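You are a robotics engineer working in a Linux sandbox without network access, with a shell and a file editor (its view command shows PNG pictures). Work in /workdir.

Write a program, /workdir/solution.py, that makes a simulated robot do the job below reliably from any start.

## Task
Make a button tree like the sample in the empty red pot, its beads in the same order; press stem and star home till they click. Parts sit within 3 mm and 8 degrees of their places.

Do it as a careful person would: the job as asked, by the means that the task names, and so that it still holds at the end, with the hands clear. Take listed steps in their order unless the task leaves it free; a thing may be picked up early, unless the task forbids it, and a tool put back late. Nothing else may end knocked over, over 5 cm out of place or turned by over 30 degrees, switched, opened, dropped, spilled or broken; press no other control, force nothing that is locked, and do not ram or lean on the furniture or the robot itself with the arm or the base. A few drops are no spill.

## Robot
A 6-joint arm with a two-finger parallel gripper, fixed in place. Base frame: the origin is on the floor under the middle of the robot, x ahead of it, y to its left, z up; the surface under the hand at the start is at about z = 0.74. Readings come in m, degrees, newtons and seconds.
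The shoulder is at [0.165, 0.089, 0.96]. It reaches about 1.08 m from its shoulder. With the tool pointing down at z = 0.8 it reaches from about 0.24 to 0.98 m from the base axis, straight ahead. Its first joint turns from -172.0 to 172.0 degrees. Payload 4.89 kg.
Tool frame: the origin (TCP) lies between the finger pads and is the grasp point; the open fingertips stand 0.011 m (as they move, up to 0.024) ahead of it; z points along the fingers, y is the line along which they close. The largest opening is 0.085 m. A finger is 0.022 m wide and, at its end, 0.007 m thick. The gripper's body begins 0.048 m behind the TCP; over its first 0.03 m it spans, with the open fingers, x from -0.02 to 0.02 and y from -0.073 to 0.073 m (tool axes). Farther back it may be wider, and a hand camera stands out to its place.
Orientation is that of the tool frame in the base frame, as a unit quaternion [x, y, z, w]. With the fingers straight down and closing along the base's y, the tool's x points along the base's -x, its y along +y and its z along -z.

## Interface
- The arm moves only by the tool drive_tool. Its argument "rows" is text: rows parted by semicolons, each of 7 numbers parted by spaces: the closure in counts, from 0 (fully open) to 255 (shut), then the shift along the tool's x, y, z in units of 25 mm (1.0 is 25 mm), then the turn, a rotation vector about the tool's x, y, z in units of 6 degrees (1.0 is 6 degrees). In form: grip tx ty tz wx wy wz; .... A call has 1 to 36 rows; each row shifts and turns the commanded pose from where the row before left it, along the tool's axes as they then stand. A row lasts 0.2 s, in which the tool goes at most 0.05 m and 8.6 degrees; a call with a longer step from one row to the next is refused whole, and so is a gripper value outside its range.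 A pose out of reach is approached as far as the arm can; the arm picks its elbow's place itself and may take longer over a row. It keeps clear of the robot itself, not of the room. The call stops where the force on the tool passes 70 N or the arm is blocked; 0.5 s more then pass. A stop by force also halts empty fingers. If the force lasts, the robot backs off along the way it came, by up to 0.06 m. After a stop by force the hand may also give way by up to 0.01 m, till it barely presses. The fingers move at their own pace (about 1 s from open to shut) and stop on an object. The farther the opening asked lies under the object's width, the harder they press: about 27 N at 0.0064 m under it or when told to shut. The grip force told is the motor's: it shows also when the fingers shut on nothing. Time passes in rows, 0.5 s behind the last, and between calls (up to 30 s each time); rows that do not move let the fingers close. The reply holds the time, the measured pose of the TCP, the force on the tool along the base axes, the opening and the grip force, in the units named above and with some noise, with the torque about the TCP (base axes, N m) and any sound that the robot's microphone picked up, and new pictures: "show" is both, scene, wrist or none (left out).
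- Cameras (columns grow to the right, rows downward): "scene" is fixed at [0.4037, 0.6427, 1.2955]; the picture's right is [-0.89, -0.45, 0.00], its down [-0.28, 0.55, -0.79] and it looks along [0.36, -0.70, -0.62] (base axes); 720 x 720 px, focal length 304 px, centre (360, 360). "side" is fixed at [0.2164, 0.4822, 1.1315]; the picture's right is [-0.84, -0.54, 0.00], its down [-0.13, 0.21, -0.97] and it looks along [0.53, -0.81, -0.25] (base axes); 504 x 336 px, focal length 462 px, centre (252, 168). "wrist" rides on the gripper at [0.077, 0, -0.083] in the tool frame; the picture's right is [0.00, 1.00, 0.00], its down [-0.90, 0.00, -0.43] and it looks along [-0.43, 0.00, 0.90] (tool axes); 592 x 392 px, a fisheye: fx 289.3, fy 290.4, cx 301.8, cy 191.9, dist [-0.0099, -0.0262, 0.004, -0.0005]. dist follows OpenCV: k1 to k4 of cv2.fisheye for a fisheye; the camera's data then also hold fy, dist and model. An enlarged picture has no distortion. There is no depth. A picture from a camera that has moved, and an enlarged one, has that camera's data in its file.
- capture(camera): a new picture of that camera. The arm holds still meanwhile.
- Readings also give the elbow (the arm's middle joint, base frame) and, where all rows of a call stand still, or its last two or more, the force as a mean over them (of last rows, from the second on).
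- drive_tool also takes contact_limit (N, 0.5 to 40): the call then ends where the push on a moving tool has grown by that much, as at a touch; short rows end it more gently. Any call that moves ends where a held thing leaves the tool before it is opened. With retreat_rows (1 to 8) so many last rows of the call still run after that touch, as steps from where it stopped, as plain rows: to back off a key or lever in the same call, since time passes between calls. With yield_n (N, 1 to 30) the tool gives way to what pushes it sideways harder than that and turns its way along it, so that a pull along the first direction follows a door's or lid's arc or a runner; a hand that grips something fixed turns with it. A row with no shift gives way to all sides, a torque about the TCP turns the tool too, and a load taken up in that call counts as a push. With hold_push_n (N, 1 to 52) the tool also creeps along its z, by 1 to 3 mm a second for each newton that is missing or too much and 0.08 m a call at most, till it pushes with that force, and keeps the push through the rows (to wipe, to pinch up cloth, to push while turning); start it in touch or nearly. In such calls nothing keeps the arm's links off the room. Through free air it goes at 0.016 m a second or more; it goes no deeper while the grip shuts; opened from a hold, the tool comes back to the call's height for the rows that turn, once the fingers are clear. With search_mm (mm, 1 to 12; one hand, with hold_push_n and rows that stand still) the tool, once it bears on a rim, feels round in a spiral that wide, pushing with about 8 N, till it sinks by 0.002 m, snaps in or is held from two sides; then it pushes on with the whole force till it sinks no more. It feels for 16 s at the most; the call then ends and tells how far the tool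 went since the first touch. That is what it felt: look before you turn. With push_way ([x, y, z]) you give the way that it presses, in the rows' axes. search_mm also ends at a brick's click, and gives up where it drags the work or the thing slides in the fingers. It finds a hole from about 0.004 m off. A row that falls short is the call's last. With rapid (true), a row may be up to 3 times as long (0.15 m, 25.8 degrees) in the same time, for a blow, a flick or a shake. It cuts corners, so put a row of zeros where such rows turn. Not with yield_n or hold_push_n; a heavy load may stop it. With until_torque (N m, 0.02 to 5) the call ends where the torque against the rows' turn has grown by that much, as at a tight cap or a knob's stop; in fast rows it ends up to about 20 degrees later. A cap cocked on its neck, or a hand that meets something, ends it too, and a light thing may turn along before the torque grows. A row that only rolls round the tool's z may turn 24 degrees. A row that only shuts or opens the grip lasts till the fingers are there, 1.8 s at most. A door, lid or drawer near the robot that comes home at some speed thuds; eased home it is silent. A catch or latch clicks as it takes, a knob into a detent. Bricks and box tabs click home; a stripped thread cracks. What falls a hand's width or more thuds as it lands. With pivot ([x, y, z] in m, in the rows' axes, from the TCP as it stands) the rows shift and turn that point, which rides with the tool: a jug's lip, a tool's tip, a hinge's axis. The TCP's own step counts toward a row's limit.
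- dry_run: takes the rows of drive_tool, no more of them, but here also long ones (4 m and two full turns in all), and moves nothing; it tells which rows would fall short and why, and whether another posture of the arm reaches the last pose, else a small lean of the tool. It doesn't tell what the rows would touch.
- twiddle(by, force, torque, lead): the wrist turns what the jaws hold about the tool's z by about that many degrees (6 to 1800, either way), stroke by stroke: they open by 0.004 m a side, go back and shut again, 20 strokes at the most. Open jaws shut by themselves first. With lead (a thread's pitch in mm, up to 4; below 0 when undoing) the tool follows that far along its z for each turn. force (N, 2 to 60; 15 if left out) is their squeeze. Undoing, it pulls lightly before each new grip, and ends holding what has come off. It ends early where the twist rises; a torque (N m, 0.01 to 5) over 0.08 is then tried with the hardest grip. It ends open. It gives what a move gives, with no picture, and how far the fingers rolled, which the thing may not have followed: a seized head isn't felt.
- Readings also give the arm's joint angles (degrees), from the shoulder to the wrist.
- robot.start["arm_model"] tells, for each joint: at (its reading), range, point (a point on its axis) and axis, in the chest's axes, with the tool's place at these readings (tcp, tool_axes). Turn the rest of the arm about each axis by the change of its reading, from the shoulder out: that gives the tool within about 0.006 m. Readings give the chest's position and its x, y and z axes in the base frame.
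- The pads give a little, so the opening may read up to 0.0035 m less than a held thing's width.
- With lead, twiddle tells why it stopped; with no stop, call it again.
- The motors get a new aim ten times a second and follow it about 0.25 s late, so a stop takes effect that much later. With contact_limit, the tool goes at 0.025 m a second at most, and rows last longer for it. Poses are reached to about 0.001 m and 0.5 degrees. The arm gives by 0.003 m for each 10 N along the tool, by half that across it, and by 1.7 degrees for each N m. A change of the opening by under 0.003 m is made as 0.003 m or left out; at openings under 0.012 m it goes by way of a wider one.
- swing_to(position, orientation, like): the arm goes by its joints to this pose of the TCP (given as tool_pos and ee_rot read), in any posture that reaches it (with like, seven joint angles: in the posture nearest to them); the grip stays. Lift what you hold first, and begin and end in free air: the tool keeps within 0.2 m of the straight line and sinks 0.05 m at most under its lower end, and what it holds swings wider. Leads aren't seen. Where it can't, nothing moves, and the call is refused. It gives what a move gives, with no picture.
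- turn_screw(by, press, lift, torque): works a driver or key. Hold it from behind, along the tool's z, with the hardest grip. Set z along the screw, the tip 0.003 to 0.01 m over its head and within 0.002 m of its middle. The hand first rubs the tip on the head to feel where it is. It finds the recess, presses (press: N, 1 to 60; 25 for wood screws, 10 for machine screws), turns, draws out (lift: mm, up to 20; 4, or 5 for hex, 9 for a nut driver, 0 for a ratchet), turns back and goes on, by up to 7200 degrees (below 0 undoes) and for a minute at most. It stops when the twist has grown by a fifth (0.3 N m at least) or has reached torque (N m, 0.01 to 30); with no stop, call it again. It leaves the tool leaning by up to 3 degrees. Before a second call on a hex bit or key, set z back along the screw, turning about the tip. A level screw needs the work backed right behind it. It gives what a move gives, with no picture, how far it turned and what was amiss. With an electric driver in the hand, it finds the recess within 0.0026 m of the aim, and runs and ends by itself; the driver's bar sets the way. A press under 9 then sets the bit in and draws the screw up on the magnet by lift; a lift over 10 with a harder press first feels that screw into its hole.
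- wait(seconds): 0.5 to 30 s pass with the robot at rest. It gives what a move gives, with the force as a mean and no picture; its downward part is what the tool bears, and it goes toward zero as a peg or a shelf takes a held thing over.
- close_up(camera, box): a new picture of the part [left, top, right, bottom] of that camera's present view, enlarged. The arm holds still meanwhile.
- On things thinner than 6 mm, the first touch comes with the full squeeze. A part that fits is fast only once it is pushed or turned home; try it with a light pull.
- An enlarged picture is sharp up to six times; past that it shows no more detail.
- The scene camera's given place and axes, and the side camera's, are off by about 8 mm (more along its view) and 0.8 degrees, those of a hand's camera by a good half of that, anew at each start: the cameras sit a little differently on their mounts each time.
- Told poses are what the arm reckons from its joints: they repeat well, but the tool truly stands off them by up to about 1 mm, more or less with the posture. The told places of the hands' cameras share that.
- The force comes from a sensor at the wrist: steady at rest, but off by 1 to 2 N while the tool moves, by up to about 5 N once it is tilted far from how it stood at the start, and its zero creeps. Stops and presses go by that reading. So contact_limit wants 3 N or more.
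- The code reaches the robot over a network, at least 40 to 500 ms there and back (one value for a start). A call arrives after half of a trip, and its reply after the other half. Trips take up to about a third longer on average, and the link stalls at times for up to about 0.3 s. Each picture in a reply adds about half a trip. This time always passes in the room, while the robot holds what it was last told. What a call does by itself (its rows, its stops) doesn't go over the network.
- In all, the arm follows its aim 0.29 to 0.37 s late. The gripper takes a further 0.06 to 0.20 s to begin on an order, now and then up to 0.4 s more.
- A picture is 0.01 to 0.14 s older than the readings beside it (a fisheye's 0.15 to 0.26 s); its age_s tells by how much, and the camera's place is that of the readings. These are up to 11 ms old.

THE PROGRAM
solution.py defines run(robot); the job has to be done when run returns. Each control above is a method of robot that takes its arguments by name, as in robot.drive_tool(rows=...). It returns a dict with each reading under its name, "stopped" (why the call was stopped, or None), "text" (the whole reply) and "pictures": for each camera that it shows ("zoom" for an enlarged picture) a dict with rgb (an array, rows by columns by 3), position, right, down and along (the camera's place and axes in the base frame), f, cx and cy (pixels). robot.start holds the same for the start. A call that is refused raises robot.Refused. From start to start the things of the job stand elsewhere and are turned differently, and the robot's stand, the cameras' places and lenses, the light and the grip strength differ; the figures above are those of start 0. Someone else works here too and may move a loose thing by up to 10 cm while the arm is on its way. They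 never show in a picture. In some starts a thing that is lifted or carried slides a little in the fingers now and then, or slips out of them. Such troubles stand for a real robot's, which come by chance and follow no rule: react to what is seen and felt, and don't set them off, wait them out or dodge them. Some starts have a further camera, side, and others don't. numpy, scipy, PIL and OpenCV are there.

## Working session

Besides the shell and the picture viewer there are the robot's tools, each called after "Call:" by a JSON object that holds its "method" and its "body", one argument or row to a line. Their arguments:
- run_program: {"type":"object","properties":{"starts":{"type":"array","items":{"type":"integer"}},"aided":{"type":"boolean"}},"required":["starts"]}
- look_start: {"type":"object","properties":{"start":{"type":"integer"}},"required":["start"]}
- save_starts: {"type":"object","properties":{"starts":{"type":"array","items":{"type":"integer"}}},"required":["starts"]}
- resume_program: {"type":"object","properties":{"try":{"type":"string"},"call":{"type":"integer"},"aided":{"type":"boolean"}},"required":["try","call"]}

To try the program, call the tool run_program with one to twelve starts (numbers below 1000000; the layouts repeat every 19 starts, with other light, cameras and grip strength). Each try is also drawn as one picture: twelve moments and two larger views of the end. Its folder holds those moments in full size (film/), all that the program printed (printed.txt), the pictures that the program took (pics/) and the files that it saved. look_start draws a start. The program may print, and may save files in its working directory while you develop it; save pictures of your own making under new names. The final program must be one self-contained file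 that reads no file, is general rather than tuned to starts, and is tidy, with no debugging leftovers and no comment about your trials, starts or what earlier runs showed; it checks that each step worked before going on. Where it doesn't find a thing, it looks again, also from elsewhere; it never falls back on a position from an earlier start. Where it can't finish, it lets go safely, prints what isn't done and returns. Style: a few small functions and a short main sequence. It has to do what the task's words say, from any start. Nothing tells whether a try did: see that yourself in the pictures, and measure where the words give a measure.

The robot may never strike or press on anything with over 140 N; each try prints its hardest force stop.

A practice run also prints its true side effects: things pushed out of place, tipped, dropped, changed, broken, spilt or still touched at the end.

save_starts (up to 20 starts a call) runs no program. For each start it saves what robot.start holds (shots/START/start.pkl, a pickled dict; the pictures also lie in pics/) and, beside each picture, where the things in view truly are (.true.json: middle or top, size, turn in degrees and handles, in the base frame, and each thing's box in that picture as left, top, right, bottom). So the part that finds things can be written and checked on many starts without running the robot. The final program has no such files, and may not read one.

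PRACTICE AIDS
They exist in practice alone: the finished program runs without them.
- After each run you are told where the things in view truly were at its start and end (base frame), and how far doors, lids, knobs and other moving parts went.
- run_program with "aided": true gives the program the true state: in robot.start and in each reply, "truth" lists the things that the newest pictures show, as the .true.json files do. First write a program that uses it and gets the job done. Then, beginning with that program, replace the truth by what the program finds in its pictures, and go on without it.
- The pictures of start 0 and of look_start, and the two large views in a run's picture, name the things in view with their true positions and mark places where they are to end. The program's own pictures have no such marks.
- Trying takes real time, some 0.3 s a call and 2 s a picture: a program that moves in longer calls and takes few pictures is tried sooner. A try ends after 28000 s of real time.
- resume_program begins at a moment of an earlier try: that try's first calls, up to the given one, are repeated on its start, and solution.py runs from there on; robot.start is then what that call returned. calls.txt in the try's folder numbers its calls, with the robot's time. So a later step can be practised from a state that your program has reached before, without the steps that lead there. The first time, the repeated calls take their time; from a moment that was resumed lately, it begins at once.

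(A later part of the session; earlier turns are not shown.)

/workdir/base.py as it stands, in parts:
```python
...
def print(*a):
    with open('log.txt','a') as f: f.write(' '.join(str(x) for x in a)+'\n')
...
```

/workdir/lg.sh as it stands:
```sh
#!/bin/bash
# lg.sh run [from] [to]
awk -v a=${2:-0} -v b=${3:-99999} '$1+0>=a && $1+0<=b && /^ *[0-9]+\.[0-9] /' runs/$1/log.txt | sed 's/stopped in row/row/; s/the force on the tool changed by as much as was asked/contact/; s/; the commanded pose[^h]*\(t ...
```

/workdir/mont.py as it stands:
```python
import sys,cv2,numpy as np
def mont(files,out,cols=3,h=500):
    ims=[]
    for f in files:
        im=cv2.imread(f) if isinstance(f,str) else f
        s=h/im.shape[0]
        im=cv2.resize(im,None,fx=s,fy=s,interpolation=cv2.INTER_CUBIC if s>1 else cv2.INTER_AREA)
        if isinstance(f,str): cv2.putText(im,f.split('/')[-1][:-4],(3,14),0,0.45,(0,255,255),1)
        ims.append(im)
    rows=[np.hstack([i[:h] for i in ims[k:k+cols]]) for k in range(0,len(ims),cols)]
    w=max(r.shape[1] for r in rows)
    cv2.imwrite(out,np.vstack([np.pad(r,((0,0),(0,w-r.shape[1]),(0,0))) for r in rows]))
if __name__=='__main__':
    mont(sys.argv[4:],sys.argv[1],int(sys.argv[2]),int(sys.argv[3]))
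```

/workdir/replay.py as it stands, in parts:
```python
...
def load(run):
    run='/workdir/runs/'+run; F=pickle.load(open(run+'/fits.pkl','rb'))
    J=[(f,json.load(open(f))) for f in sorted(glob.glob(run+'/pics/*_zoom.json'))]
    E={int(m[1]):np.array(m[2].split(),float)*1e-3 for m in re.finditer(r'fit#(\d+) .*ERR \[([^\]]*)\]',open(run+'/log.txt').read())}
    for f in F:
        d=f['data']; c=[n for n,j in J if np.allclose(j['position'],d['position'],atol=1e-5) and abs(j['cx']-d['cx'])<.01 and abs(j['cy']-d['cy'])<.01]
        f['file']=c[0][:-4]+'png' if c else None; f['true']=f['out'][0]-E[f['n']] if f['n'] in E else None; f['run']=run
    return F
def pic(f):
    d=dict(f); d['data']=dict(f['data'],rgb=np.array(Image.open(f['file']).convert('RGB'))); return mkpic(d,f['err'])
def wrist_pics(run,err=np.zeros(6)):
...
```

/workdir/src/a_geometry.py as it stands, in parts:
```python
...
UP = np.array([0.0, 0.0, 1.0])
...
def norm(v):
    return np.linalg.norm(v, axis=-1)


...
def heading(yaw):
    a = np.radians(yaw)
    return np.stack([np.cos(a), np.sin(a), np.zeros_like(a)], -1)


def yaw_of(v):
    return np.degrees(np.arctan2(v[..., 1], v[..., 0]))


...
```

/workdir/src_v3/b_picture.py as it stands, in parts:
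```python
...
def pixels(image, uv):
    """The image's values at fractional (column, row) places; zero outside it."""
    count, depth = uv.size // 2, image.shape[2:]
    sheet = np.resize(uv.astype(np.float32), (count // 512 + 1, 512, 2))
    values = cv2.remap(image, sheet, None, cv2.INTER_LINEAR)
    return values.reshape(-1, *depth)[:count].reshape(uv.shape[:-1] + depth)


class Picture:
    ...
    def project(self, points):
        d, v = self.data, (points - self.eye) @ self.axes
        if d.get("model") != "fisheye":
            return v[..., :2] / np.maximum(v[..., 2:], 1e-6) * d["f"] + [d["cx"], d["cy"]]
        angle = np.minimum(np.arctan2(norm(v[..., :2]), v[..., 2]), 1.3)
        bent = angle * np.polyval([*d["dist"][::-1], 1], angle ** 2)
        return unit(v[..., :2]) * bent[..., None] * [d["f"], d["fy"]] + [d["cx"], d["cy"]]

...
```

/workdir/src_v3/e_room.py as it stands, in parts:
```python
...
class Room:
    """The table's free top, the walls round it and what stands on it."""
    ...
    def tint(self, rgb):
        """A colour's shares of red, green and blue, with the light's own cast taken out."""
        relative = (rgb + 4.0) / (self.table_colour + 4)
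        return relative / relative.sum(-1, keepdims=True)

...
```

Call:
{"method": "run_program", "body": {
  "starts": [18,3,8,11,118,121,134,158],
  "aided": true
}}

```text
start 18: the program ran to its end; ended at 744 s after 318 calls; force stops 0; side effects: none; picture: runs/027_start18/film.png
truly, at the start (base frame, m): empty tree pot middle [0.861, -0.203, 0.763], turned -154.0 degrees; trunk reel middle [0.972, -0.136, 0.753], turned 140.0 degrees; largest tree button middle [0.636, -0.443, 0.745], turned 41.0 degrees; barrel bead middle [0.918, -0.06, 0.748], turned -56.0 degrees; large tree button middle [0.527, -0.191, 0.745], turned -98.0 degrees; barrel bead middle [0.772, -0.398, 0.748], turned 93.0 degrees; medium tree button middle [0.937, -0.365, 0.745], turned 7.0 degrees; barrel bead middle [0.688, -0.263, 0.748], turned 102.0 degrees; small tree button middle [0.865, -0.494, 0.744], turned 2.0 degrees; barrel bead middle [0.586, -0.231, 0.748], turned -57.0 degrees; smallest tree button middle [0.673, -0.31, 0.744], turned 148.0 degrees; barrel bead middle [0.685, -0.096, 0.748], turned -82.0 degrees; tree stem middle [0.785, -0.461, 0.839], turned -92.0 degrees; tree star middle [0.733, -0.459, 0.786], turned -92.0 degrees; large turntable middle [0.71, 0.068, 0.757], turned -65.0 degrees; long spacer middle [0.65, 0.197, 0.762], turned -90.0 degrees
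truly, at the end (base frame, m): empty tree pot middle [0.861, -0.203, 0.763], turned -154.0 degrees; trunk reel middle [0.861, -0.203, 0.799], turned 132.0 degrees; largest tree button middle [0.861, -0.203, 0.816], turned 43.0 degrees; barrel bead middle [0.861, -0.203, 0.829], turned -68.0 degrees; large tree button middle [0.861, -0.204, 0.841], turned -97.0 degrees; barrel bead middle [0.861, -0.204, 0.853], turned 23.0 degrees; medium tree button middle [0.861, -0.204, 0.866], turned 17.0 degrees; barrel bead middle [0.861, -0.204, 0.878], turned 60.0 degrees; small tree button middle [0.861, -0.203, 0.891], turned 81.0 degrees; barrel bead middle [0.861, -0.204, 0.903], turned -59.0 degrees; smallest tree button middle [0.861, -0.203, 0.916], turned 147.0 degrees; barrel bead middle [0.861, -0.204, 0.928], turned -81.0 degrees; tree stem middle [0.861, -0.204, 0.855], turned -21.0 degrees; tree star middle [0.861, -0.204, 0.958], turned 0.0 degrees
The tree is not done, as the finished tree does not look like the sample. 13 of its 13 pieces are on.

start 3: the program ran to its end; ended at 826 s after 318 calls; force stops 0; side effects: none; picture: runs/027_start3/film.png
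truly, at the start (base frame, m): empty tree pot middle [0.439, -0.058, 0.763], turned 116.0 degrees; trunk reel middle [0.862, -0.042, 0.753], turned -17.0 degrees; largest tree button middle [0.81, -0.352, 0.745], turned -46.0 degrees; barrel bead middle [0.739, -0.247, 0.748], turned 100.0 degrees; large tree button middle [0.681, -0.135, 0.745], turned -29.0 degrees; barrel bead middle [0.524, -0.415, 0.748], turned 72.0 degrees; medium tree button middle [0.865, -0.117, 0.745], turned -30.0 degrees; barrel bead middle [0.635, -0.203, 0.748], turned -125.0 degrees; small tree button middle [0.561, -0.366, 0.744], turned 77.0 degrees; barrel bead middle [0.533, -0.105, 0.748], turned 50.0 degrees; smallest tree button middle [0.69, -0.447, 0.744], turned 35.0 degrees; barrel bead middle [0.611, -0.073, 0.748], turned 64.0 degrees; tree stem middle [0.687, -0.324, 0.839], turned -64.0 degrees; tree star middle [0.64, -0.347, 0.786], turned -64.0 degrees; long spacer middle [0.55, 0.247, 0.762], turned -90.0 degrees; large turntable middle [0.61, 0.118, 0.757], turned -65.0 degrees
truly, at the end (base frame, m): empty tree pot middle [0.439, -0.058, 0.763], turned 116.0 degrees; trunk reel middle [0.44, -0.058, 0.799], turned -30.0 degrees; largest tree button middle [0.439, -0.058, 0.816], turned 158.0 degrees; barrel bead middle [0.44, -0.058, 0.829], turned 36.0 degrees; large tree button middle [0.439, -0.059, 0.841], turned -178.0 degrees; barrel bead middle [0.439, -0.058, 0.853], turned 57.0 degrees; medium tree button middle [0.44, -0.058, 0.866], turned -170.0 degrees; barrel bead middle [0.44, -0.058, 0.878], turned -179.0 degrees; small tree button middle [0.439, -0.058, 0.891], turned 79.0 degrees; barrel bead middle [0.439, -0.058, 0.903], turned 50.0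 degrees; smallest tree button middle [0.44, -0.058, 0.916], turned 3.0 degrees; barrel bead middle [0.44, -0.058, 0.928], turned 60.0 degrees; tree stem middle [0.439, -0.058, 0.855], turned -66.0 degrees; tree star middle [0.439, -0.058, 0.958], turned 0.0 degrees
The tree is done.

start 8: the program ran to its end; ended at 777 s after 318 calls; force stops 0; side effects: none; picture: runs/027_start8/film.png
truly, at the start (base frame, m): empty tree pot middle [0.831, -0.002, 0.763], turned -127.0 degrees; trunk reel middle [0.699, -0.049, 0.753], turned 177.0 degrees; largest tree button middle [0.432, -0.216, 0.745], turned 166.0 degrees; barrel bead middle [0.593, 0.011, 0.748], turned -174.0 degrees; large tree button middle [0.564, -0.192, 0.745], turned -43.0 degrees; barrel bead middle [0.554, 0.059, 0.748], turned -104.0 degrees; medium tree button middle [0.564, -0.094, 0.745], turned 167.0 degrees; barrel bead middle [0.649, -0.131, 0.748], turned 86.0 degrees; small tree button middle [0.903, -0.34, 0.744], turned -92.0 degrees; barrel bead middle [0.646, -0.084, 0.748], turned -12.0 degrees; smallest tree button middle [0.67, -0.302, 0.744], turned -128.0 degrees; barrel bead middle [0.68, 0.078, 0.748], turned 39.0 degrees; tree stem middle [0.846, -0.174, 0.839], turned -108.0 degrees; tree star middle [0.796, -0.157, 0.786], turned -108.0 degrees; long spacer middle [0.6, 0.347, 0.762], turned -90.0 degrees; short spacer middle [0.6, 0.406, 0.748], turned -90.0 degrees
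truly, at the end (base frame, m): empty tree pot middle [0.831, -0.002, 0.763], turned -127.0 degrees; trunk reel middle [0.831, -0.002, 0.799], turned -174.0 degrees; largest tree button middle [0.831, -0.002, 0.816], turned 167.0 degrees; barrel bead middle [0.831, -0.002, 0.829], turned 167.0 degrees; large tree button middle [0.831, -0.002, 0.841], turned -43.0 degrees; barrel bead middle [0.831, -0.002, 0.853], turned -85.0 degrees; medium tree button middle [0.831, -0.002, 0.866], turned 167.0 degrees; barrel bead middle [0.831, -0.002, 0.878], turned 147.0 degrees; small tree button middle [0.831, -0.001, 0.891], turned -13.0 degrees; barrel bead middle [0.831, -0.002, 0.903], turned -13.0 degrees; smallest tree button middle [0.831, -0.002, 0.916], turned -59.0 degrees; barrel bead middle [0.831, -0.002, 0.928], turned 61.0 degrees; tree stem middle [0.831, -0.002, 0.855], turned -106.0 degrees; tree star middle [0.831, -0.002, 0.958], turned 180.0 degrees
The tree is done.

start 11: the program ran to its end; ended at 744 s after 320 calls; force stops 0; side effects: none; picture: runs/027_start11/film.png
truly, at the start (base frame, m): empty tree pot middle [0.641, -0.039, 0.763], turned 135.0 degrees; trunk reel middle [0.754, -0.196, 0.753], turned -61.0 degrees; largest tree button middle [0.543, -0.227, 0.745], turned -175.0 degrees; barrel bead middle [0.665, 0.097, 0.748], turned -160.0 degrees; large tree button middle [0.424, -0.254, 0.745], turned 179.0 degrees; barrel bead middle [0.785, 0.001, 0.748], turned -51.0 degrees; medium tree button middle [0.77, 0.071, 0.745], turned -132.0 degrees; barrel bead middle [0.437, -0.001, 0.748], turned -164.0 degrees; small tree button middle [0.557, -0.315, 0.744], turned -24.0 degrees; barrel bead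 middle [0.771, -0.073, 0.748], turned 5.0 degrees; smallest tree button middle [0.834, -0.179, 0.744], turned -131.0 degrees; barrel bead middle [0.511, -0.012, 0.748], turned -146.0 degrees; tree stem middle [0.765, -0.279, 0.839], turned -101.0 degrees; tree star middle [0.714, -0.268, 0.786], turned -101.0 degrees; large turntable middle [0.61, 0.218, 0.757], turned -65.0 degrees; small turntable middle [0.767, 0.231, 0.754], turned -130.0 degrees
truly, at the end (base frame, m): empty tree pot middle [0.641, -0.039, 0.763], turned 135.0 degrees; trunk reel middle [0.641, -0.039, 0.799], turned -73.0 degrees; largest tree button middle [0.641, -0.039, 0.816], turned -171.0 degrees; barrel bead middle [0.641, -0.039, 0.829], turned -152.0 degrees; large tree button middle [0.641, -0.039, 0.841], turned 7.0 degrees; barrel bead middle [0.641, -0.039, 0.853], turned -57.0 degrees; medium tree button middle [0.641, -0.039, 0.866], turned -129.0 degrees; barrel bead middle [0.641, -0.039, 0.878], turned -175.0 degrees; small tree button middle [0.641, -0.04, 0.891], turned 57.0 degrees; barrel bead middle [0.641, -0.039, 0.903], turned -3.0 degrees; smallest tree button middle [0.641, -0.039, 0.916], turned -131.0 degrees; barrel bead middle [0.641, -0.04, 0.928], turned -157.0 degrees; tree stem middle [0.641, -0.039, 0.855], turned -50.0 degrees; tree star middle [0.641, -0.039, 0.958], turned 180.0 degrees
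The tree is done.

start 118: the program ran to its end; ended at 890 s after 340 calls; force stops 0; side effects: none; picture: runs/027_start118/film.png
truly, at the start (base frame, m): empty tree pot middle [0.634, -0.036, 0.763], turned -30.0 degrees; trunk reel middle [0.795, -0.175, 0.753], turned 132.0 degrees; largest tree button middle [0.4, -0.123, 0.745], turned -119.0 degrees; barrel bead middle [0.64, 0.054, 0.748], turned 76.0 degrees; large tree button middle [0.493, 0.045, 0.745], turned 34.0 degrees; barrel bead middle [0.693, -0.128, 0.748], turned 80.0 degrees; medium tree button middle [0.772, -0.006, 0.745], turned 94.0 degrees; barrel bead middle [0.51, -0.044, 0.748], turned 152.0 degrees; small tree button middle [0.726, -0.189, 0.744], turned -58.0 degrees; barrel bead middle [0.832, 0.022, 0.748], turned 22.0 degrees; smallest tree button middle [0.888, -0.352, 0.744], turned 24.0 degrees; barrel bead middle [0.846, 0.096, 0.748], turned -7.0 degrees; tree stem middle [0.732, -0.26, 0.839], turned -78.0 degrees; tree star middle [0.681, -0.27, 0.786], turned -78.0 degrees; long spacer middle [0.55, 0.347, 0.762], turned -90.0 degrees; large turntable middle [0.61, 0.218, 0.757], turned -65.0 degrees
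truly, at the end (base frame, m): empty tree pot middle [0.634, -0.036, 0.763], turned -30.0 degrees; trunk reel middle [0.634, -0.036, 0.799], turned 136.0 degrees; largest tree button middle [0.634, -0.036, 0.816], turned -15.0 degrees; barrel bead middle [0.634, -0.036, 0.829], turned 21.0 degrees; large tree button middle [0.634, -0.037, 0.841], turned 35.0 degrees; barrel bead middle [0.634, -0.037, 0.853], turned 79.0 degrees; medium tree button middle [0.634, -0.036, 0.866], turned 104.0 degrees; barrel bead middle [0.634, -0.037, 0.878], turned 120.0 degrees; small tree button middle [0.634, -0.037, 0.891], turned 0.0 degrees; barrel bead middle [0.635, -0.036, 0.903], turned 21.0 degrees; smallest tree button middle [0.635, -0.036, 0.916], turned 102.0 degrees; barrel bead middle [0.634, -0.037, 0.928], turned -5.0 degrees; tree stem middle [0.635, -0.036, 0.855], turned -48.0 degrees; tree star middle [0.635, -0.037, 0.958], turned 0.0 degrees
Once more: the button is not where it was.
The tree is done.

start 121: the program ran to its end; ended at 836 s after 335 calls; force stops 0; side effects: none; picture: runs/027_start121/film.png
truly, at the start (base frame, m): empty tree pot middle [0.801, -0.179, 0.763], turned -87.0 degrees; trunk reel middle [0.904, -0.092, 0.753], turned -116.0 degrees; largest tree button middle [0.816, -0.313, 0.745], turned 6.0 degrees; barrel bead middle [0.748, -0.017, 0.748], turned -111.0 degrees; large tree button middle [0.658, -0.222, 0.745], turned -179.0 degrees; barrel bead middle [0.576, -0.12, 0.748], turned 43.0 degrees; medium tree button middle [0.544, -0.306, 0.745], turned 86.0 degrees; barrel bead middle [0.732, -0.098, 0.748], turned 147.0 degrees; small tree button middle [0.939, -0.245, 0.744], turned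 2.0 degrees; barrel bead middle [0.873, -0.041, 0.748], turned 79.0 degrees; smallest tree button middle [0.799, -0.056, 0.744], turned 89.0 degrees; barrel bead middle [0.881, -0.181, 0.748], turned -80.0 degrees; tree stem middle [0.762, -0.424, 0.839], turned -116.0 degrees; tree star middle [0.716, -0.4, 0.786], turned -116.0 degrees; long spacer middle [0.65, 0.247, 0.762], turned -90.0 degrees; short spacer middle [0.65, 0.306, 0.748], turned -90.0 degrees
truly, at the end (base frame, m): empty tree pot middle [0.801, -0.179, 0.763], turned -87.0 degrees; trunk reel middle [0.801, -0.179, 0.799], turned -87.0 degrees; largest tree button middle [0.8, -0.179, 0.816], turned 9.0 degrees; barrel bead middle [0.801, -0.179, 0.829], turned -114.0 degrees; large tree button middle [0.8, -0.179, 0.841], turned -179.0 degrees; barrel bead middle [0.801, -0.179, 0.853], turned 84.0 degrees; medium tree button middle [0.8, -0.179, 0.866], turned 97.0 degrees; barrel bead middle [0.801, -0.179, 0.878], turned 145.0 degrees; small tree button middle [0.801, -0.179, 0.891], turned -19.0 degrees; barrel bead middle [0.801, -0.178, 0.903], turned 90.0 degrees; smallest tree button middle [0.801, -0.179, 0.916], turned 88.0 degrees; barrel bead middle [0.801, -0.178, 0.928], turned -121.0 degrees; tree stem middle [0.801, -0.179, 0.855], turned -46.0 degrees; tree star middle [0.801, -0.179, 0.958], turned -180.0 degrees
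Once more: the bead is not where it was.
The tree is done.

start 134: the program ran to its end; ended at 780 s after 316 calls; force stops 0; side effects: none; picture: runs/027_start134/film.png
truly, at the start (base frame, m): empty tree pot middle [0.732, -0.165, 0.763], turned -7.0 degrees; trunk reel middle [0.588, -0.263, 0.753], turned -18.0 degrees; largest tree button middle [0.46, -0.406, 0.745], turned 73.0 degrees; barrel bead middle [0.87, -0.046, 0.748], turned -58.0 degrees; large tree button middle [0.555, -0.363, 0.745], turned -177.0 degrees; barrel bead middle [0.479, -0.022, 0.748], turned 52.0 degrees; medium tree button middle [0.92, -0.442, 0.745], turned 102.0 degrees; barrel bead middle [0.792, -0.257, 0.748], turned -67.0 degrees; small tree button middle [0.506, -0.115, 0.744], turned -180.0 degrees; barrel bead middle [0.918, -0.145, 0.748], turned -51.0 degrees; smallest tree button middle [0.593, -0.199, 0.744], turned 113.0 degrees; barrel bead middle [0.723, -0.275, 0.748], turned -85.0 degrees; tree stem middle [0.824, -0.365, 0.839], turned -119.0 degrees; tree star middle [0.779, -0.34, 0.786], turned -119.0 degrees; long spacer middle [0.6, 0.247, 0.762], turned -90.0 degrees; short spacer middle [0.6, 0.306, 0.748], turned -90.0 degrees
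truly, at the end (base frame, m): empty tree pot middle [0.732, -0.165, 0.763], turned -7.0 degrees; trunk reel middle [0.732, -0.165, 0.799], turned -25.0 degrees; largest tree button middle [0.732, -0.165, 0.816], turned 97.0 degrees; barrel bead middle [0.733, -0.166, 0.829], turned -64.0 degrees; large tree button middle [0.733, -0.166, 0.841], turned -174.0 degrees; barrel bead middle [0.733, -0.166, 0.853], turned 80.0 degrees; medium tree button middle [0.732, -0.166, 0.866], turned 172.0 degrees; barrel bead middle [0.733, -0.166, 0.878], turned -85.0 degrees; small tree button middle [0.733, -0.165, 0.891], turned 180.0 degrees; barrel bead middle [0.733, -0.166, 0.903], turned -51.0 degrees; smallest tree button middle [0.733, -0.166, 0.916], turned 113.0 degrees; barrel bead middle [0.733, -0.165, 0.928], turned -57.0 degrees; tree stem middle [0.732, -0.166, 0.855], turned -90.0 degrees; tree star middle [0.732, -0.166, 0.958], turned 180.0 degrees
The tree is done.

start 158: the program ran to its end; ended at 829 s after 314 calls; force stops 0; side effects: none; picture: runs/027_start158/film.png
truly, at the start (base frame, m): empty tree pot middle [0.691, -0.168, 0.763], turned 13.0 degrees; trunk reel middle [0.501, -0.257, 0.753], turned -16.0 degrees; largest tree button middle [0.373, -0.396, 0.745], turned 164.0 degrees; barrel bead middle [0.814, -0.103, 0.748], turned -10.0 degrees; large tree button middle [0.771, -0.284, 0.745], turned 177.0 degrees; barrel bead middle [0.67, -0.056, 0.748], turned -147.0 degrees; medium tree button middle [0.847, -0.335, 0.745], turned -152.0 degrees; barrel bead middle [0.554, -0.079, 0.748], turned 149.0 degrees; small tree button middle [0.627, -0.294, 0.744], turned 65.0 degrees; barrel bead middle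 [0.524, -0.176, 0.748], turned 10.0 degrees; smallest tree button middle [0.444, -0.255, 0.744], turned 151.0 degrees; barrel bead middle [0.614, -0.348, 0.748], turned 68.0 degrees; tree stem middle [0.704, -0.449, 0.839], turned -111.0 degrees; tree star middle [0.656, -0.43, 0.786], turned -111.0 degrees
truly, at the end (base frame, m): empty tree pot middle [0.691, -0.168, 0.763], turned 13.0 degrees; trunk reel middle [0.691, -0.168, 0.799], turned -33.0 degrees; largest tree button middle [0.691, -0.168, 0.816], turned 163.0 degrees; barrel bead middle [0.691, -0.168, 0.829], turned -3.0 degrees; large tree button middle [0.691, -0.168, 0.841], turned 173.0 degrees; barrel bead middle [0.691, -0.168, 0.853], turned -150.0 degrees; medium tree button middle [0.691, -0.168, 0.866], turned -155.0 degrees; barrel bead middle [0.691, -0.168, 0.878], turned 128.0 degrees; small tree button middle [0.691, -0.168, 0.891], turned 24.0 degrees; barrel bead middle [0.691, -0.168, 0.903], turned 10.0 degrees; smallest tree button middle [0.691, -0.168, 0.916], turned 151.0 degrees; barrel bead middle [0.691, -0.168, 0.928], turned 79.0 degrees; tree stem middle [0.691, -0.168, 0.855], turned -72.0 degrees; tree star middle [0.691, -0.168, 0.958], turned 180.0 degrees
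The tree is done.
```

```bash
cd /workdir && ./lg.sh 027_start18 | grep -A8 "read_tree" | cut -c1-200; ./lg.sh 027_start18 | grep -- "-> bead"
```

```text
 146.1 read_tree ('pot', ([ 0.995 , -0.2616, 0.763 ])) -15.630625600062015 call 60
 146.1 go [ 0.8355 -0.2035 0.9721 -20. 55. ] call 60
 152.2 fit#75 B58 m=0.58 at [ 0.9995 -0.2656 0.8176] moved [ 4.5 -4. 1.1] ax [0. 0.] ERR [62.5 99.4 72.6] tilt 0
 152.2 fit#76 B50 m=0.61 at [ 0.9988 -0.2653 0.8427] moved [ 3.8 -3.7 1.2] ax [0. 0.] ERR [61.8 99.7 97.7] tilt 0
 152.2 fit#77 B43 m=0.57 at [ 0.9983 -0.2651 0.8676] moved [ 3.3 -3.5 1.1] ax [0. 0.] ERR [ 61.3 99.9 122.6] tilt 0
 152.2 fit#78 B36 m=0.48 at [ 0.9976 -0.265 0.8924] moved [ 2.6 -3.4 0.9] ax [0. 0.] ERR [ 60.6 100. 147.4] tilt 0
 152.2 fit#79 B29 m=0.45 at [ 0.9964 -0.2644 0.9171] moved [ 1.4 -2.8 0.6] ax [0. 0.] ERR [ 59.4 100.6 172.1] tilt 0
 152.2 -> [[0.79, 0.1, 0.11], [0.34, 0.33, 0.32], [0.09, 0.22, 0.69], [0.72, 0.25, 0.03], [0.48, 0.2, 0.32]]
 152.2 add ('stem', ([ 0.7842, -0.4598, 0.839 ])) call 62
--
 722.2 read_tree ('pot', ([ 0.8599, -0.2018, 0.763 ])) -14.159103628461681 call 311
 722.2 go [ 0.6927 -0.1723 0.9721 -10. 55. ] call 311
 726.7 fit#132 B58 m=0.61 at [ 0.8615 -0.2022 0.815 ] moved [ 1.6 -0.4 -1.5] ax [0. 0.] ERR [ 0.5 0.8 -1. ] tilt 0
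 726.7 fit#133 B50 m=0.63 at [ 0.8605 -0.2029 0.8403] moved [ 0.6 -1.1 -1.2] ax [0. 0.] ERR [-0.5 1.1 -0.7] tilt 0
 726.7 fit#134 B43 m=0.58 at [ 0.8595 -0.203 0.8653] moved [-0.4 -1.2 -1.2] ax [0. 0.] ERR [-1.5 1. -0.7] tilt 0
 726.7 fit#135 B36 m=0.51 at [ 0.8603 -0.2025 0.8899] moved [ 0.4 -0.7 -1.6] ax [0. 0.] ERR [-0.7 0.5 -1.1] tilt 0
 726.7 fit#136 B29 m=0.54 at [ 0.8612 -0.2028 0.9146] moved [ 1.3 -1. -1.9] ax [0. 0.] ERR [ 0.2 0.2 -1.4] tilt 0
 726.7 -> [[0.81, 0.1, 0.1], [0.34, 0.34, 0.32], [0.1, 0.22, 0.68], [0.71, 0.25, 0.03], [0.49, 0.2, 0.32]]
 726.7 read_tree ('pot', ([ 0.8599, -0.2018, 0.763 ])) -54.15910362846168 call 313
 726.7 go [ 0.7508 -0.0718 0.9721 -50. 55. ] call 313
 731.8 fit#137 B58 m=0.52 at [ 0.8603 -0.2025 0.8155] moved [ 0.4 -0.7 -1. ] ax [0. 0.] ERR [-0.7 0.5 -0.5] tilt 0
 731.8 fit#138 B50 m=0.55 at [ 0.8604 -0.2029 0.8401] moved [ 0.5 -1.1 -1.4] ax [0. 0.] ERR [-0.6 1.1 -0.9] tilt 0
 731.8 fit#139 B43 m=0.52 at [ 0.8599 -0.2033 0.8649] moved [-0. -1.5 -1.6] ax [0. 0.] ERR [-1.1 0.7 -1.1] tilt 0
 731.8 fit#140 B36 m=0.49 at [ 0.8603 -0.2028 0.8896] moved [ 0.4 -1. -1.9] ax [0. 0.] ERR [-0.7 0.2 -1.4] tilt 0
 731.8 fit#141 B29 m=0.42 at [ 0.8605 -0.2033 0.9146] moved [ 0.6 -1.5 -1.9] ax [0. 0.] ERR [-0.5 -0.3 -1.4] tilt 0
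 731.8 -> [[0.78, 0.1, 0.12], [0.34, 0.34, 0.32], [0.1, 0.21, 0.69], [0.72, 0.25, 0.03], [0.49, 0.19, 0.32]]
 731.8 read_tree ('pot', ([ 0.8599, -0.2018, 0.763 ])) 25.84089637153832 call 315
 731.8 go [ 0.7004 -0.2599 0.9721 20. 55. ] call 315
 737.6 fit#142 B58 m=0.60 at [ 0.8615 -0.2016 0.8152] moved [ 1.6 0.2 -1.3] ax [0. 0.] ERR [ 0.5 1.4 -0.8] tilt 0
 737.6 fit#143 B50 m=0.58 at [ 0.861 -0.2023 0.8404] moved [ 1.1 -0.5 -1.1] ax [0. 0.] ERR [-0. 1.7 -0.6] tilt 0
 737.6 fit#144 B43 m=0.57 at [ 0.8612 -0.2025 0.865 ] moved [ 1.3 -0.7 -1.5] ax [0. 0.] ERR [ 0.2 1.5 -1. ] tilt 0
 737.6 fit#145 B36 m=0.52 at [ 0.8614 -0.2021 0.89 ] moved [ 1.5 -0.3 -1.5] ax [0. 0.] ERR [ 0.4 0.9 -1. ] tilt 0
 737.6 fit#146 B29 m=0.52 at [ 0.8616 -0.2022 0.9149] moved [ 1.7 -0.4 -1.6] ax [0. 0.] ERR [ 0.6 0.8 -1.1] tilt 0
 737.6 -> [[0.8, 0.1, 0.1], [0.35, 0.34, 0.32], [0.11, 0.22, 0.67], [0.71, 0.25, 0.04], [0.49, 0.2, 0.31]]
 737.6 !!! check_tree Failed: the finished tree does not look like the sample
 92.8 -> bead [0.11 0.22 0.67] [0. 0. 1.]
 103.0 -> bead [0.47 0.2 0.33] [0. 0. 1.]
 108.1 -> bead [0.54 0.3 0.16] [0. 0. 1.]
 118.8 -> bead [0.32 0.33 0.36] [0. 0. 1.]
 130.2 -> bead [0.78 0.1 0.13] [0. 0. 1.]
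```

View /workdir/runs/027_start18/film.png

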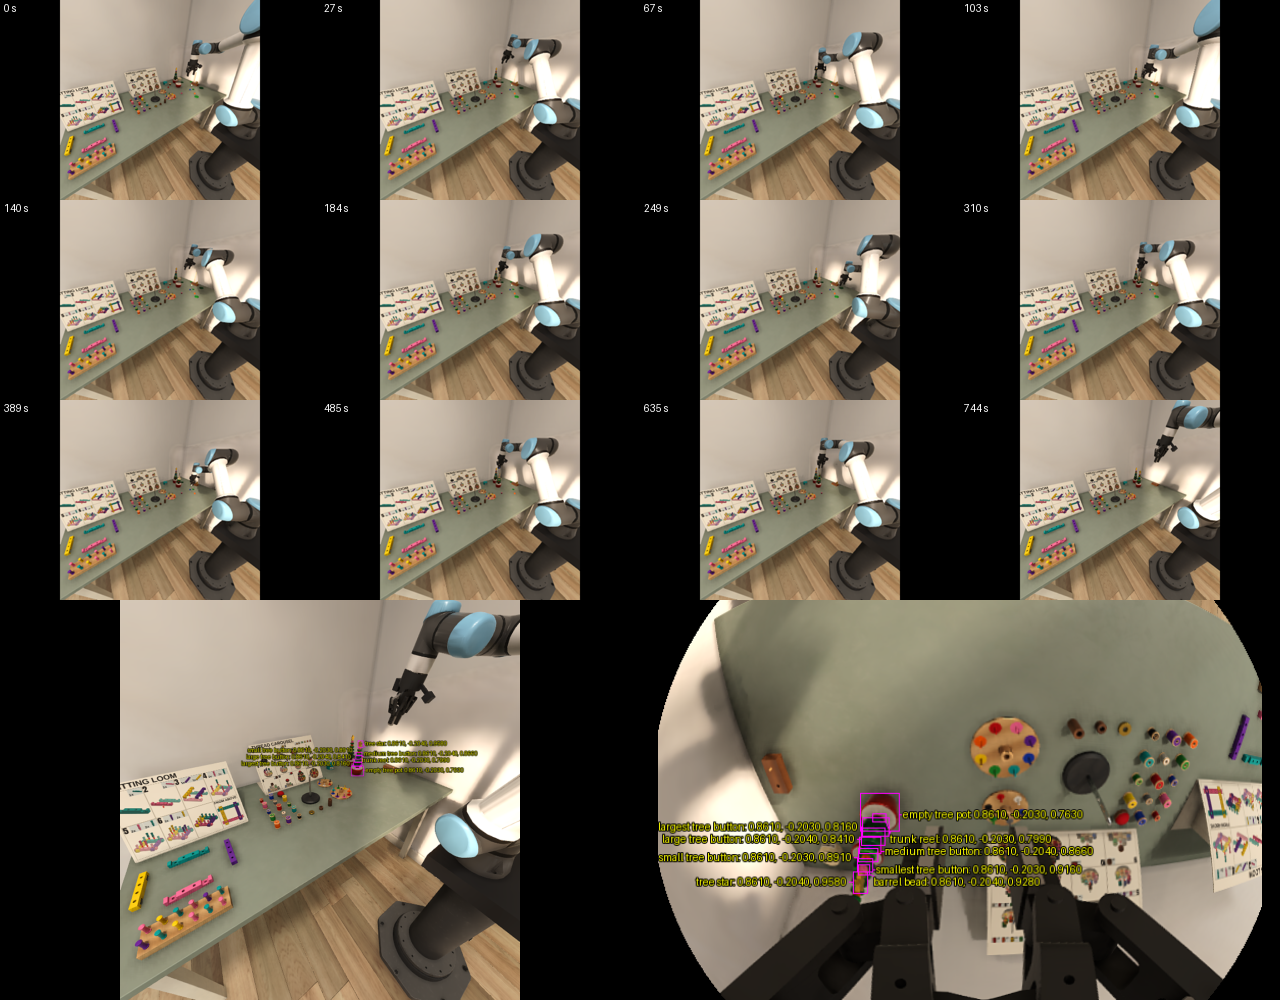

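```bash
cd /workdir && ./lg.sh 027_start18 100 110; grep -h -- "-> bead" runs/02[1-7]*/log.txt | awk '{print $4,$5,$6}' | tr -d '[]' | sort -n | awk '{printf "%s,%s,%s  ", $1,$2,$3}'
```

```text
 103.0 fit#34 REEL m=0.22 at [ 0.6829 -0.0944 0.753 ] moved [0.4 0.6 0. ] ax [0. 0.] ERR [-289.1 41.6 0. ] tilt 0
 103.0 fit#35 BEAD m=0.72 at [ 0.6841 -0.0943 0.748 ] moved [1.6 0.7 0. ] ax [0. 0.] ERR [-0.9 1.7 0. ] tilt 0
 103.0 fit#36 B43 m=0.19 at [ 0.6869 -0.0942 0.7445] moved [4.4 0.8 0. ] ax [0. 0.] ERR [159.9 96.8 -0.5] tilt 0
 103.0 fit#37 B36 m=0.26 at [ 0.687 -0.0943 0.7445] moved [4.5 0.7 0. ] ax [0. 0.] ERR [160. 96.7 -0.5] tilt 0
 103.0 fit#38 B29 m=0.31 at [ 0.6868 -0.0941 0.7445] moved [4.3 0.9 0. ] ax [0. 0.] ERR [159.8 96.9 -0.5] tilt 0
 103.0 -> bead [0.47 0.2 0.33] [0. 0. 1.]
 103.0 identify [ 0.585 -0.23 0.74 ] call 44
 103.0 go [ 0.5561 -0.23 0.9741 0. 5. ] call 44
 108.1 fit#39 REEL m=0.20 at [ 0.5819 -0.2302 0.753 ] moved [-3.1 -0.2 0. ] ax [0. 0.] ERR [-390.1 -94.2 0. ] tilt 0
 108.1 fit#40 BEAD m=0.79 at [ 0.5847 -0.2292 0.748 ] moved [-0.3 0.8 0. ] ax [0. 0.] ERR [-1.3 1.8 0. ] tilt 0
 108.1 fit#41 B43 m=0.21 at [ 0.5874 -0.2292 0.7445] moved [2.4 0.8 0. ] ax [0. 0.] ERR [ 60.4 -38.2 -0.5] tilt 0
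 108.1 fit#42 B36 m=0.25 at [ 0.5874 -0.2292 0.7445] moved [2.4 0.8 0. ] ax [0. 0.] ERR [ 60.4 -38.2 -0.5] tilt 0
 108.1 fit#43 B29 m=0.32 at [ 0.5874 -0.2291 0.7445] moved [2.4 0.9 0. ] ax [0. 0.] ERR [ 60.4 -38.1 -0.5] tilt 0
 108.1 -> bead [0.54 0.3 0.16] [0. 0. 1.]
 108.1 identify [ 0.525 -0.19 0.74 ] call 46
 108.1 go [ 0.4961 -0.19 0.9741 0. 5. ] call 46
0.1,0.2,0.69  0.1,0.2,0.69  0.1,0.2,0.7  0.1,0.21,0.68  0.1,0.21,0.68  0.1,0.21,0.69  0.1,0.21,0.69  0.1,0.21,0.69  0.1,0.22,0.68  0.1,0.22,0.68  0.11,0.2,0.68  0.11,0.2,0.69  0.11,0.21,0.68  0.11,0.21,0.68  0.11,0.21,0.68  0.11,0.21,0.68  0.11,0.21,0.68  0.11,0.21,0.68  0.11,0.21,0.68  0.11,0.21,0.69  0.11,0.22,0.67  0.11,0.22,0.67  0.11,0.22,0.67  0.11,0.22,0.67  0.11,0.22,0.67  0.11,0.22,0.68  0.12,0.2,0.68  0.28,0.32,0.4  0.3,0.31,0.39  0.3,0.31,0.39  0.31,0.33,0.36  0.32,0.32,0.37  0.32,0.33,0.36  0.33,0.32,0.35  0.33,0.32,0.36  0.34,0.32,0.34  0.34,0.32,0.34  0.34,0.32,0.34  0.34,0.32,0.34  0.34,0.32,0.34  0.34,0.32,0.34  0.34,0.32,0.34  0.34,0.32,0.34  0.34,0.32,0.34  0.34,0.32,0.34  0.34,0.32,0.34  0.34,0.32,0.34  0.34,0.32,0.34  0.34,0.32,0.34  0.34,0.32,0.34  0.35,0.32,0.33  0.35,0.32,0.33  0.35,0.32,0.33  0.35,0.32,0.34  0.35,0.32,0.34  0.37,0.32,0.3  0.45,0.2,0.34  0.45,0.2,0.35  0.46,0.2,0.33  0.46,0.2,0.33  0.46,0.2,0.34  0.46,0.21,0.33  0.46,0.21,0.33  0.46,0.21,0.34  0.47,0.2,0.33  0.47,0.2,0.33  0.47,0.2,0.33  0.47,0.2,0.33  0.47,0.2,0.33  0.47,0.2,0.33  0.47,0.2,0.33  0.47,0.2,0.34  0.48,0.19,0.33  0.48,0.19,0.33  0.48,0.2,0.32  0.48,0.2,0.32  0.48,0.2,0.32  0.48,0.2,0.32  0.48,0.2,0.32  0.48,0.2,0.33  0.48,0.2,0.33  0.49,0.19,0.32  0.49,0.19,0.32  0.54,0.3,0.16  0.54,0.3,0.16  0.55,0.3,0.15  0.68,0.14,0.18  0.69,0.13,0.18  0.69,0.28,0.03  0.7,0.26,0.04  0.7,0.26,0.04  0.7,0.26,0.04  0.7,0.27,0.03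  0.7,0.27,0.03  0.7,0.27,0.03  0.7,0.27,0.04  0.71,0.25,0.03  0.71,0.25,0.03  0.71,0.25,0.04  0.71,0.26,0.02  0.71,0.26,0.03  0.71,0.26,0.03  0.71,0.26,0.03  0.71,0.26,0.03  0.71,0.26,0.03  0.71,0.26,0.03  0.71,0.26,0.03  0.71,0.26,0.03  0.72,0.25,0.03  0.72,0.25,0.03  0.72,0.26,0.02  0.72,0.26,0.03  0.75,0.11,0.14  0.76,0.11,0.13  0.77,0.09,0.14  0.77,0.1,0.13  0.77,0.1,0.13  0.77,0.1,0.13  0.77,0.1,0.13  0.78,0.09,0.13  0.78,0.09,0.13  0.78,0.09,0.13  0.78,0.09,0.13  0.78,0.1,0.12  0.78,0.1,0.13  0.78,0.1,0.13  0.78,0.1,0.13  0.78,0.1,0.13  0.79,0.09,0.11  0.79,0.09,0.12  0.79,0.09,0.12  0.79,0.09,0.12  0.79,0.09,0.12  0.79,0.09,0.12  0.79,0.09,0.12  0.79,0.09,0.12  0.79,0.1,0.12  0.8,0.09,0.11  
```

```bash
cd /workdir && grep -l -- "-> bead \[0.5[45]" runs/02*/log.txt; python3 mont.py v/m.png 3 400 runs/027_start18/fit035.jpg runs/027_start18/fit040.jpg runs/027_start18/fit079.jpg
```

```text
runs/022_start18/log.txt
runs/026_start18/log.txt
runs/027_start18/log.txt
```

View /workdir/v/m.png

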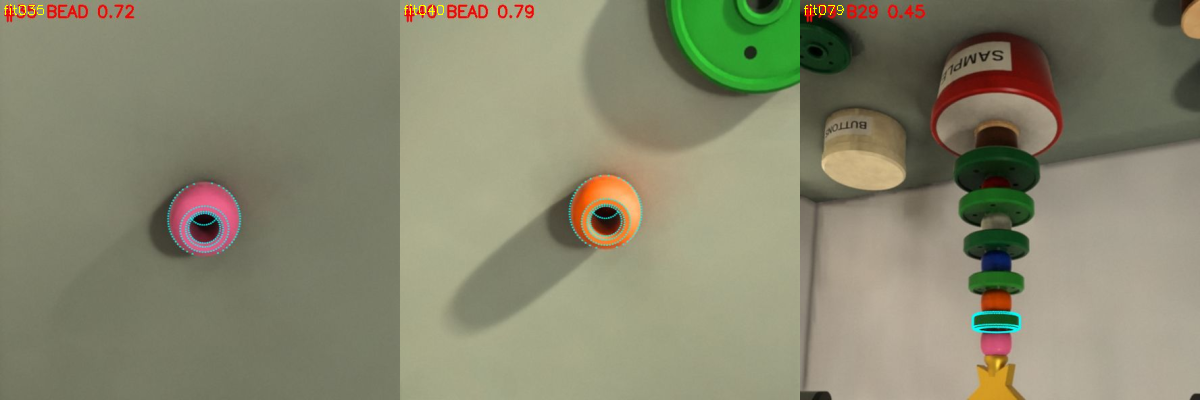

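```bash
cd /workdir && cat replay.py
```

```text
from dev import *
import re,os,sys,time
from PIL import Image
SH={'POT':POT,'STEM':STEM,'STAR':STAR,'BEAD':BEAD,'REEL':REEL,**{'B%d'%round(b.radius*2000):b for b in BUTTONS}}
def load(run):
    run='/workdir/runs/'+run; F=pickle.load(open(run+'/fits.pkl','rb'))
    J=[(f,json.load(open(f))) for f in sorted(glob.glob(run+'/pics/*_zoom.json'))]
    E={int(m[1]):np.array(m[2].split(),float)*1e-3 for m in re.finditer(r'fit#(\d+) .*ERR \[([^\]]*)\]',open(run+'/log.txt').read())}
    for f in F:
        d=f['data']; c=[n for n,j in J if np.allclose(j['position'],d['position'],atol=1e-5) and abs(j['cx']-d['cx'])<.01 and abs(j['cy']-d['cy'])<.01]
        f['file']=c[0][:-4]+'png' if c else None; f['true']=f['out'][0]-E[f['n']] if f['n'] in E else None; f['run']=run
    return F
def pic(f):
    d=dict(f); d['data']=dict(f['data'],rgb=np.array(Image.open(f['file']).convert('RGB'))); return mkpic(d,f['err'])
def wrist_pics(run,err=np.zeros(6)):
    run='/workdir/runs/'+run; out=[]; fs=sorted(glob.glob(run+'/pics/*_wrist.json'))
    def cam(j): return np.array([j[k] for k in('right','down','along')]).T
    Rc=np.array([[0,1,0],[-.9026,0,-.4305],[-.4305,0,.9026]]).T
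    for f in fs:
        j=json.load(open(f)); j={k:(np.array(v) if isinstance(v,list) else v) for k,v in j.items()}; j['rgb']=np.array(Image.open(f[:-4]+'png').convert('RGB'))
        tool=Rotation.from_matrix(cam(j)@Rc.T).as_matrix()
        out.append(mkpic(dict(gap=0.085,tcp=j['position']-tool@CAMERA,tool=tool,data=j),err))
    return out
```

```bash
cd /workdir && cat > /tmp/col.py <<'EOF'
import sys; sys.path.insert(0,'/workdir')
from replay import *
REF=np.array([[.79,.09,.12],[.34,.33,.33],[.1,.21,.68],[.71,.26,.03],[.48,.2,.32]])
out={}
for run in sorted(os.listdir('/workdir/runs')):
    if run[:3] not in ('021','022','026','027') or not os.path.exists(f'/workdir/runs/{run}/fits.pkl'): continue
    F=load(run); W=wrist_pics(run)[:2]; room=Room(W[1])
    for f in F:
        if not f['file']: continue
        if f['shape']=='BEAD' and f['out'][2]>0.5 and f['out'][0][2]<0.76 and norm(f['tcp']-f['out'][0])>0.15: kind,mid,H='table',f['out'][0],(0.002,0.004,0.006)
        elif f['shape'][0]=='B' and f['shape']!='BEAD' and f['out'][0][2]>0.8 and abs(f['tool'][2,2])<0.7 and f['out'][2]>0.3: kind,mid,H='tree',f['out'][0]+0.0125*UP,(-0.004,-0.003,-0.002)
        else: continue
        p=pic(f)
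        for arc in (40,60,80,120):
            if kind=='tree' and arc>80: continue
            ways=heading(yaw_of(p.eye-mid)+np.linspace(-arc,arc,13)); pts=np.vstack([mid+np.sqrt(0.01**2-z**2)*ways+z*UP for z in H]); v=pixels(p.rgb,p.project(pts))
            for q in (50,30,20):
                c=room.tint(np.percentile(v,q,0)); out.setdefault((kind,arc,q),[]).append(norm(REF-c).min())
for k,v in out.items(): print(k,len(v),np.round(np.sort(v)[-6:],3),np.round(np.mean(v),3))
EOF
python3 /tmp/col.py
```

```text
('table', 40, 50) 180 [0.316 0.321 0.322 0.328 0.336 0.343] 0.083
('table', 40, 30) 180 [0.319 0.32  0.323 0.327 0.331 0.339] 0.08
('table', 40, 20) 180 [0.322 0.323 0.329 0.34  0.34  0.348] 0.081
('table', 60, 50) 180 [0.321 0.321 0.326 0.326 0.327 0.327] 0.085
('table', 60, 30) 180 [0.319 0.321 0.324 0.326 0.331 0.334] 0.081
('table', 60, 20) 180 [0.33  0.332 0.332 0.337 0.343 0.351] 0.083
('table', 80, 50) 180 [0.318 0.318 0.318 0.321 0.324 0.33 ] 0.088
('table', 80, 30) 180 [0.326 0.326 0.327 0.328 0.328 0.332] 0.084
('table', 80, 20) 180 [0.325 0.327 0.328 0.332 0.338 0.339] 0.087
('table', 120, 50) 180 [0.315 0.317 0.317 0.318 0.322 0.326] 0.097
('table', 120, 30) 180 [0.322 0.322 0.323 0.324 0.326 0.332] 0.098
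('table', 120, 20) 180 [0.325 0.326 0.327 0.328 0.329 0.331] 0.101
('tree', 40, 50) 228 [0.043 0.043 0.049 0.049 0.053 0.053] 0.017
('tree', 40, 30) 228 [0.04  0.044 0.048 0.05  0.05  0.051] 0.017
('tree', 40, 20) 228 [0.052 0.053 0.055 0.058 0.06  0.061] 0.018
('tree', 60, 50) 228 [0.048 0.052 0.052 0.061 0.064 0.069] 0.017
('tree', 60, 30) 228 [0.043 0.046 0.049 0.05  0.053 0.056] 0.016
('tree', 60, 20) 228 [0.042 0.045 0.05  0.052 0.053 0.057] 0.017
('tree', 80, 50) 228 [0.071 0.077 0.093 0.1   0.114 0.128] 0.028
('tree', 80, 30) 228 [0.052 0.062 0.062 0.074 0.1   0.102] 0.022
('tree', 80, 20) 228 [0.056 0.058 0.066 0.072 0.08  0.093] 0.021
```

```bash
cd /workdir && sed -i "s/and norm(f\['tcp'\]-f\['out'\]\[0\])>0.15:/and f['true'] is not None and norm(f['true']-f['out'][0])<0.005 and norm(f['tcp']-f['out'][0])>0.15:/" /tmp/col.py && python3 /tmp/col.py | grep table
```

```text
('table', 40, 50) 139 [0.093 0.119 0.132 0.202 0.203 0.203] 0.021
('table', 40, 30) 139 [0.087 0.088 0.09  0.129 0.13  0.13 ] 0.017
('table', 40, 20) 139 [0.076 0.078 0.078 0.082 0.085 0.092] 0.017
('table', 60, 50) 139 [0.093 0.123 0.13  0.202 0.203 0.203] 0.024
('table', 60, 30) 139 [0.078 0.082 0.087 0.094 0.103 0.104] 0.018
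('table', 60, 20) 139 [0.071 0.071 0.071 0.074 0.077 0.082] 0.019
('table', 80, 50) 139 [0.091 0.118 0.119 0.203 0.203 0.205] 0.028
('table', 80, 30) 139 [0.074 0.084 0.087 0.108 0.111 0.111] 0.021
('table', 80, 20) 139 [0.071 0.073 0.073 0.079 0.082 0.086] 0.024
('table', 120, 50) 139 [0.084 0.107 0.118 0.203 0.203 0.204] 0.04
('table', 120, 30) 139 [0.115 0.118 0.122 0.124 0.129 0.14 ] 0.039
('table', 120, 20) 139 [0.105 0.107 0.108 0.108 0.112 0.113] 0.043
```

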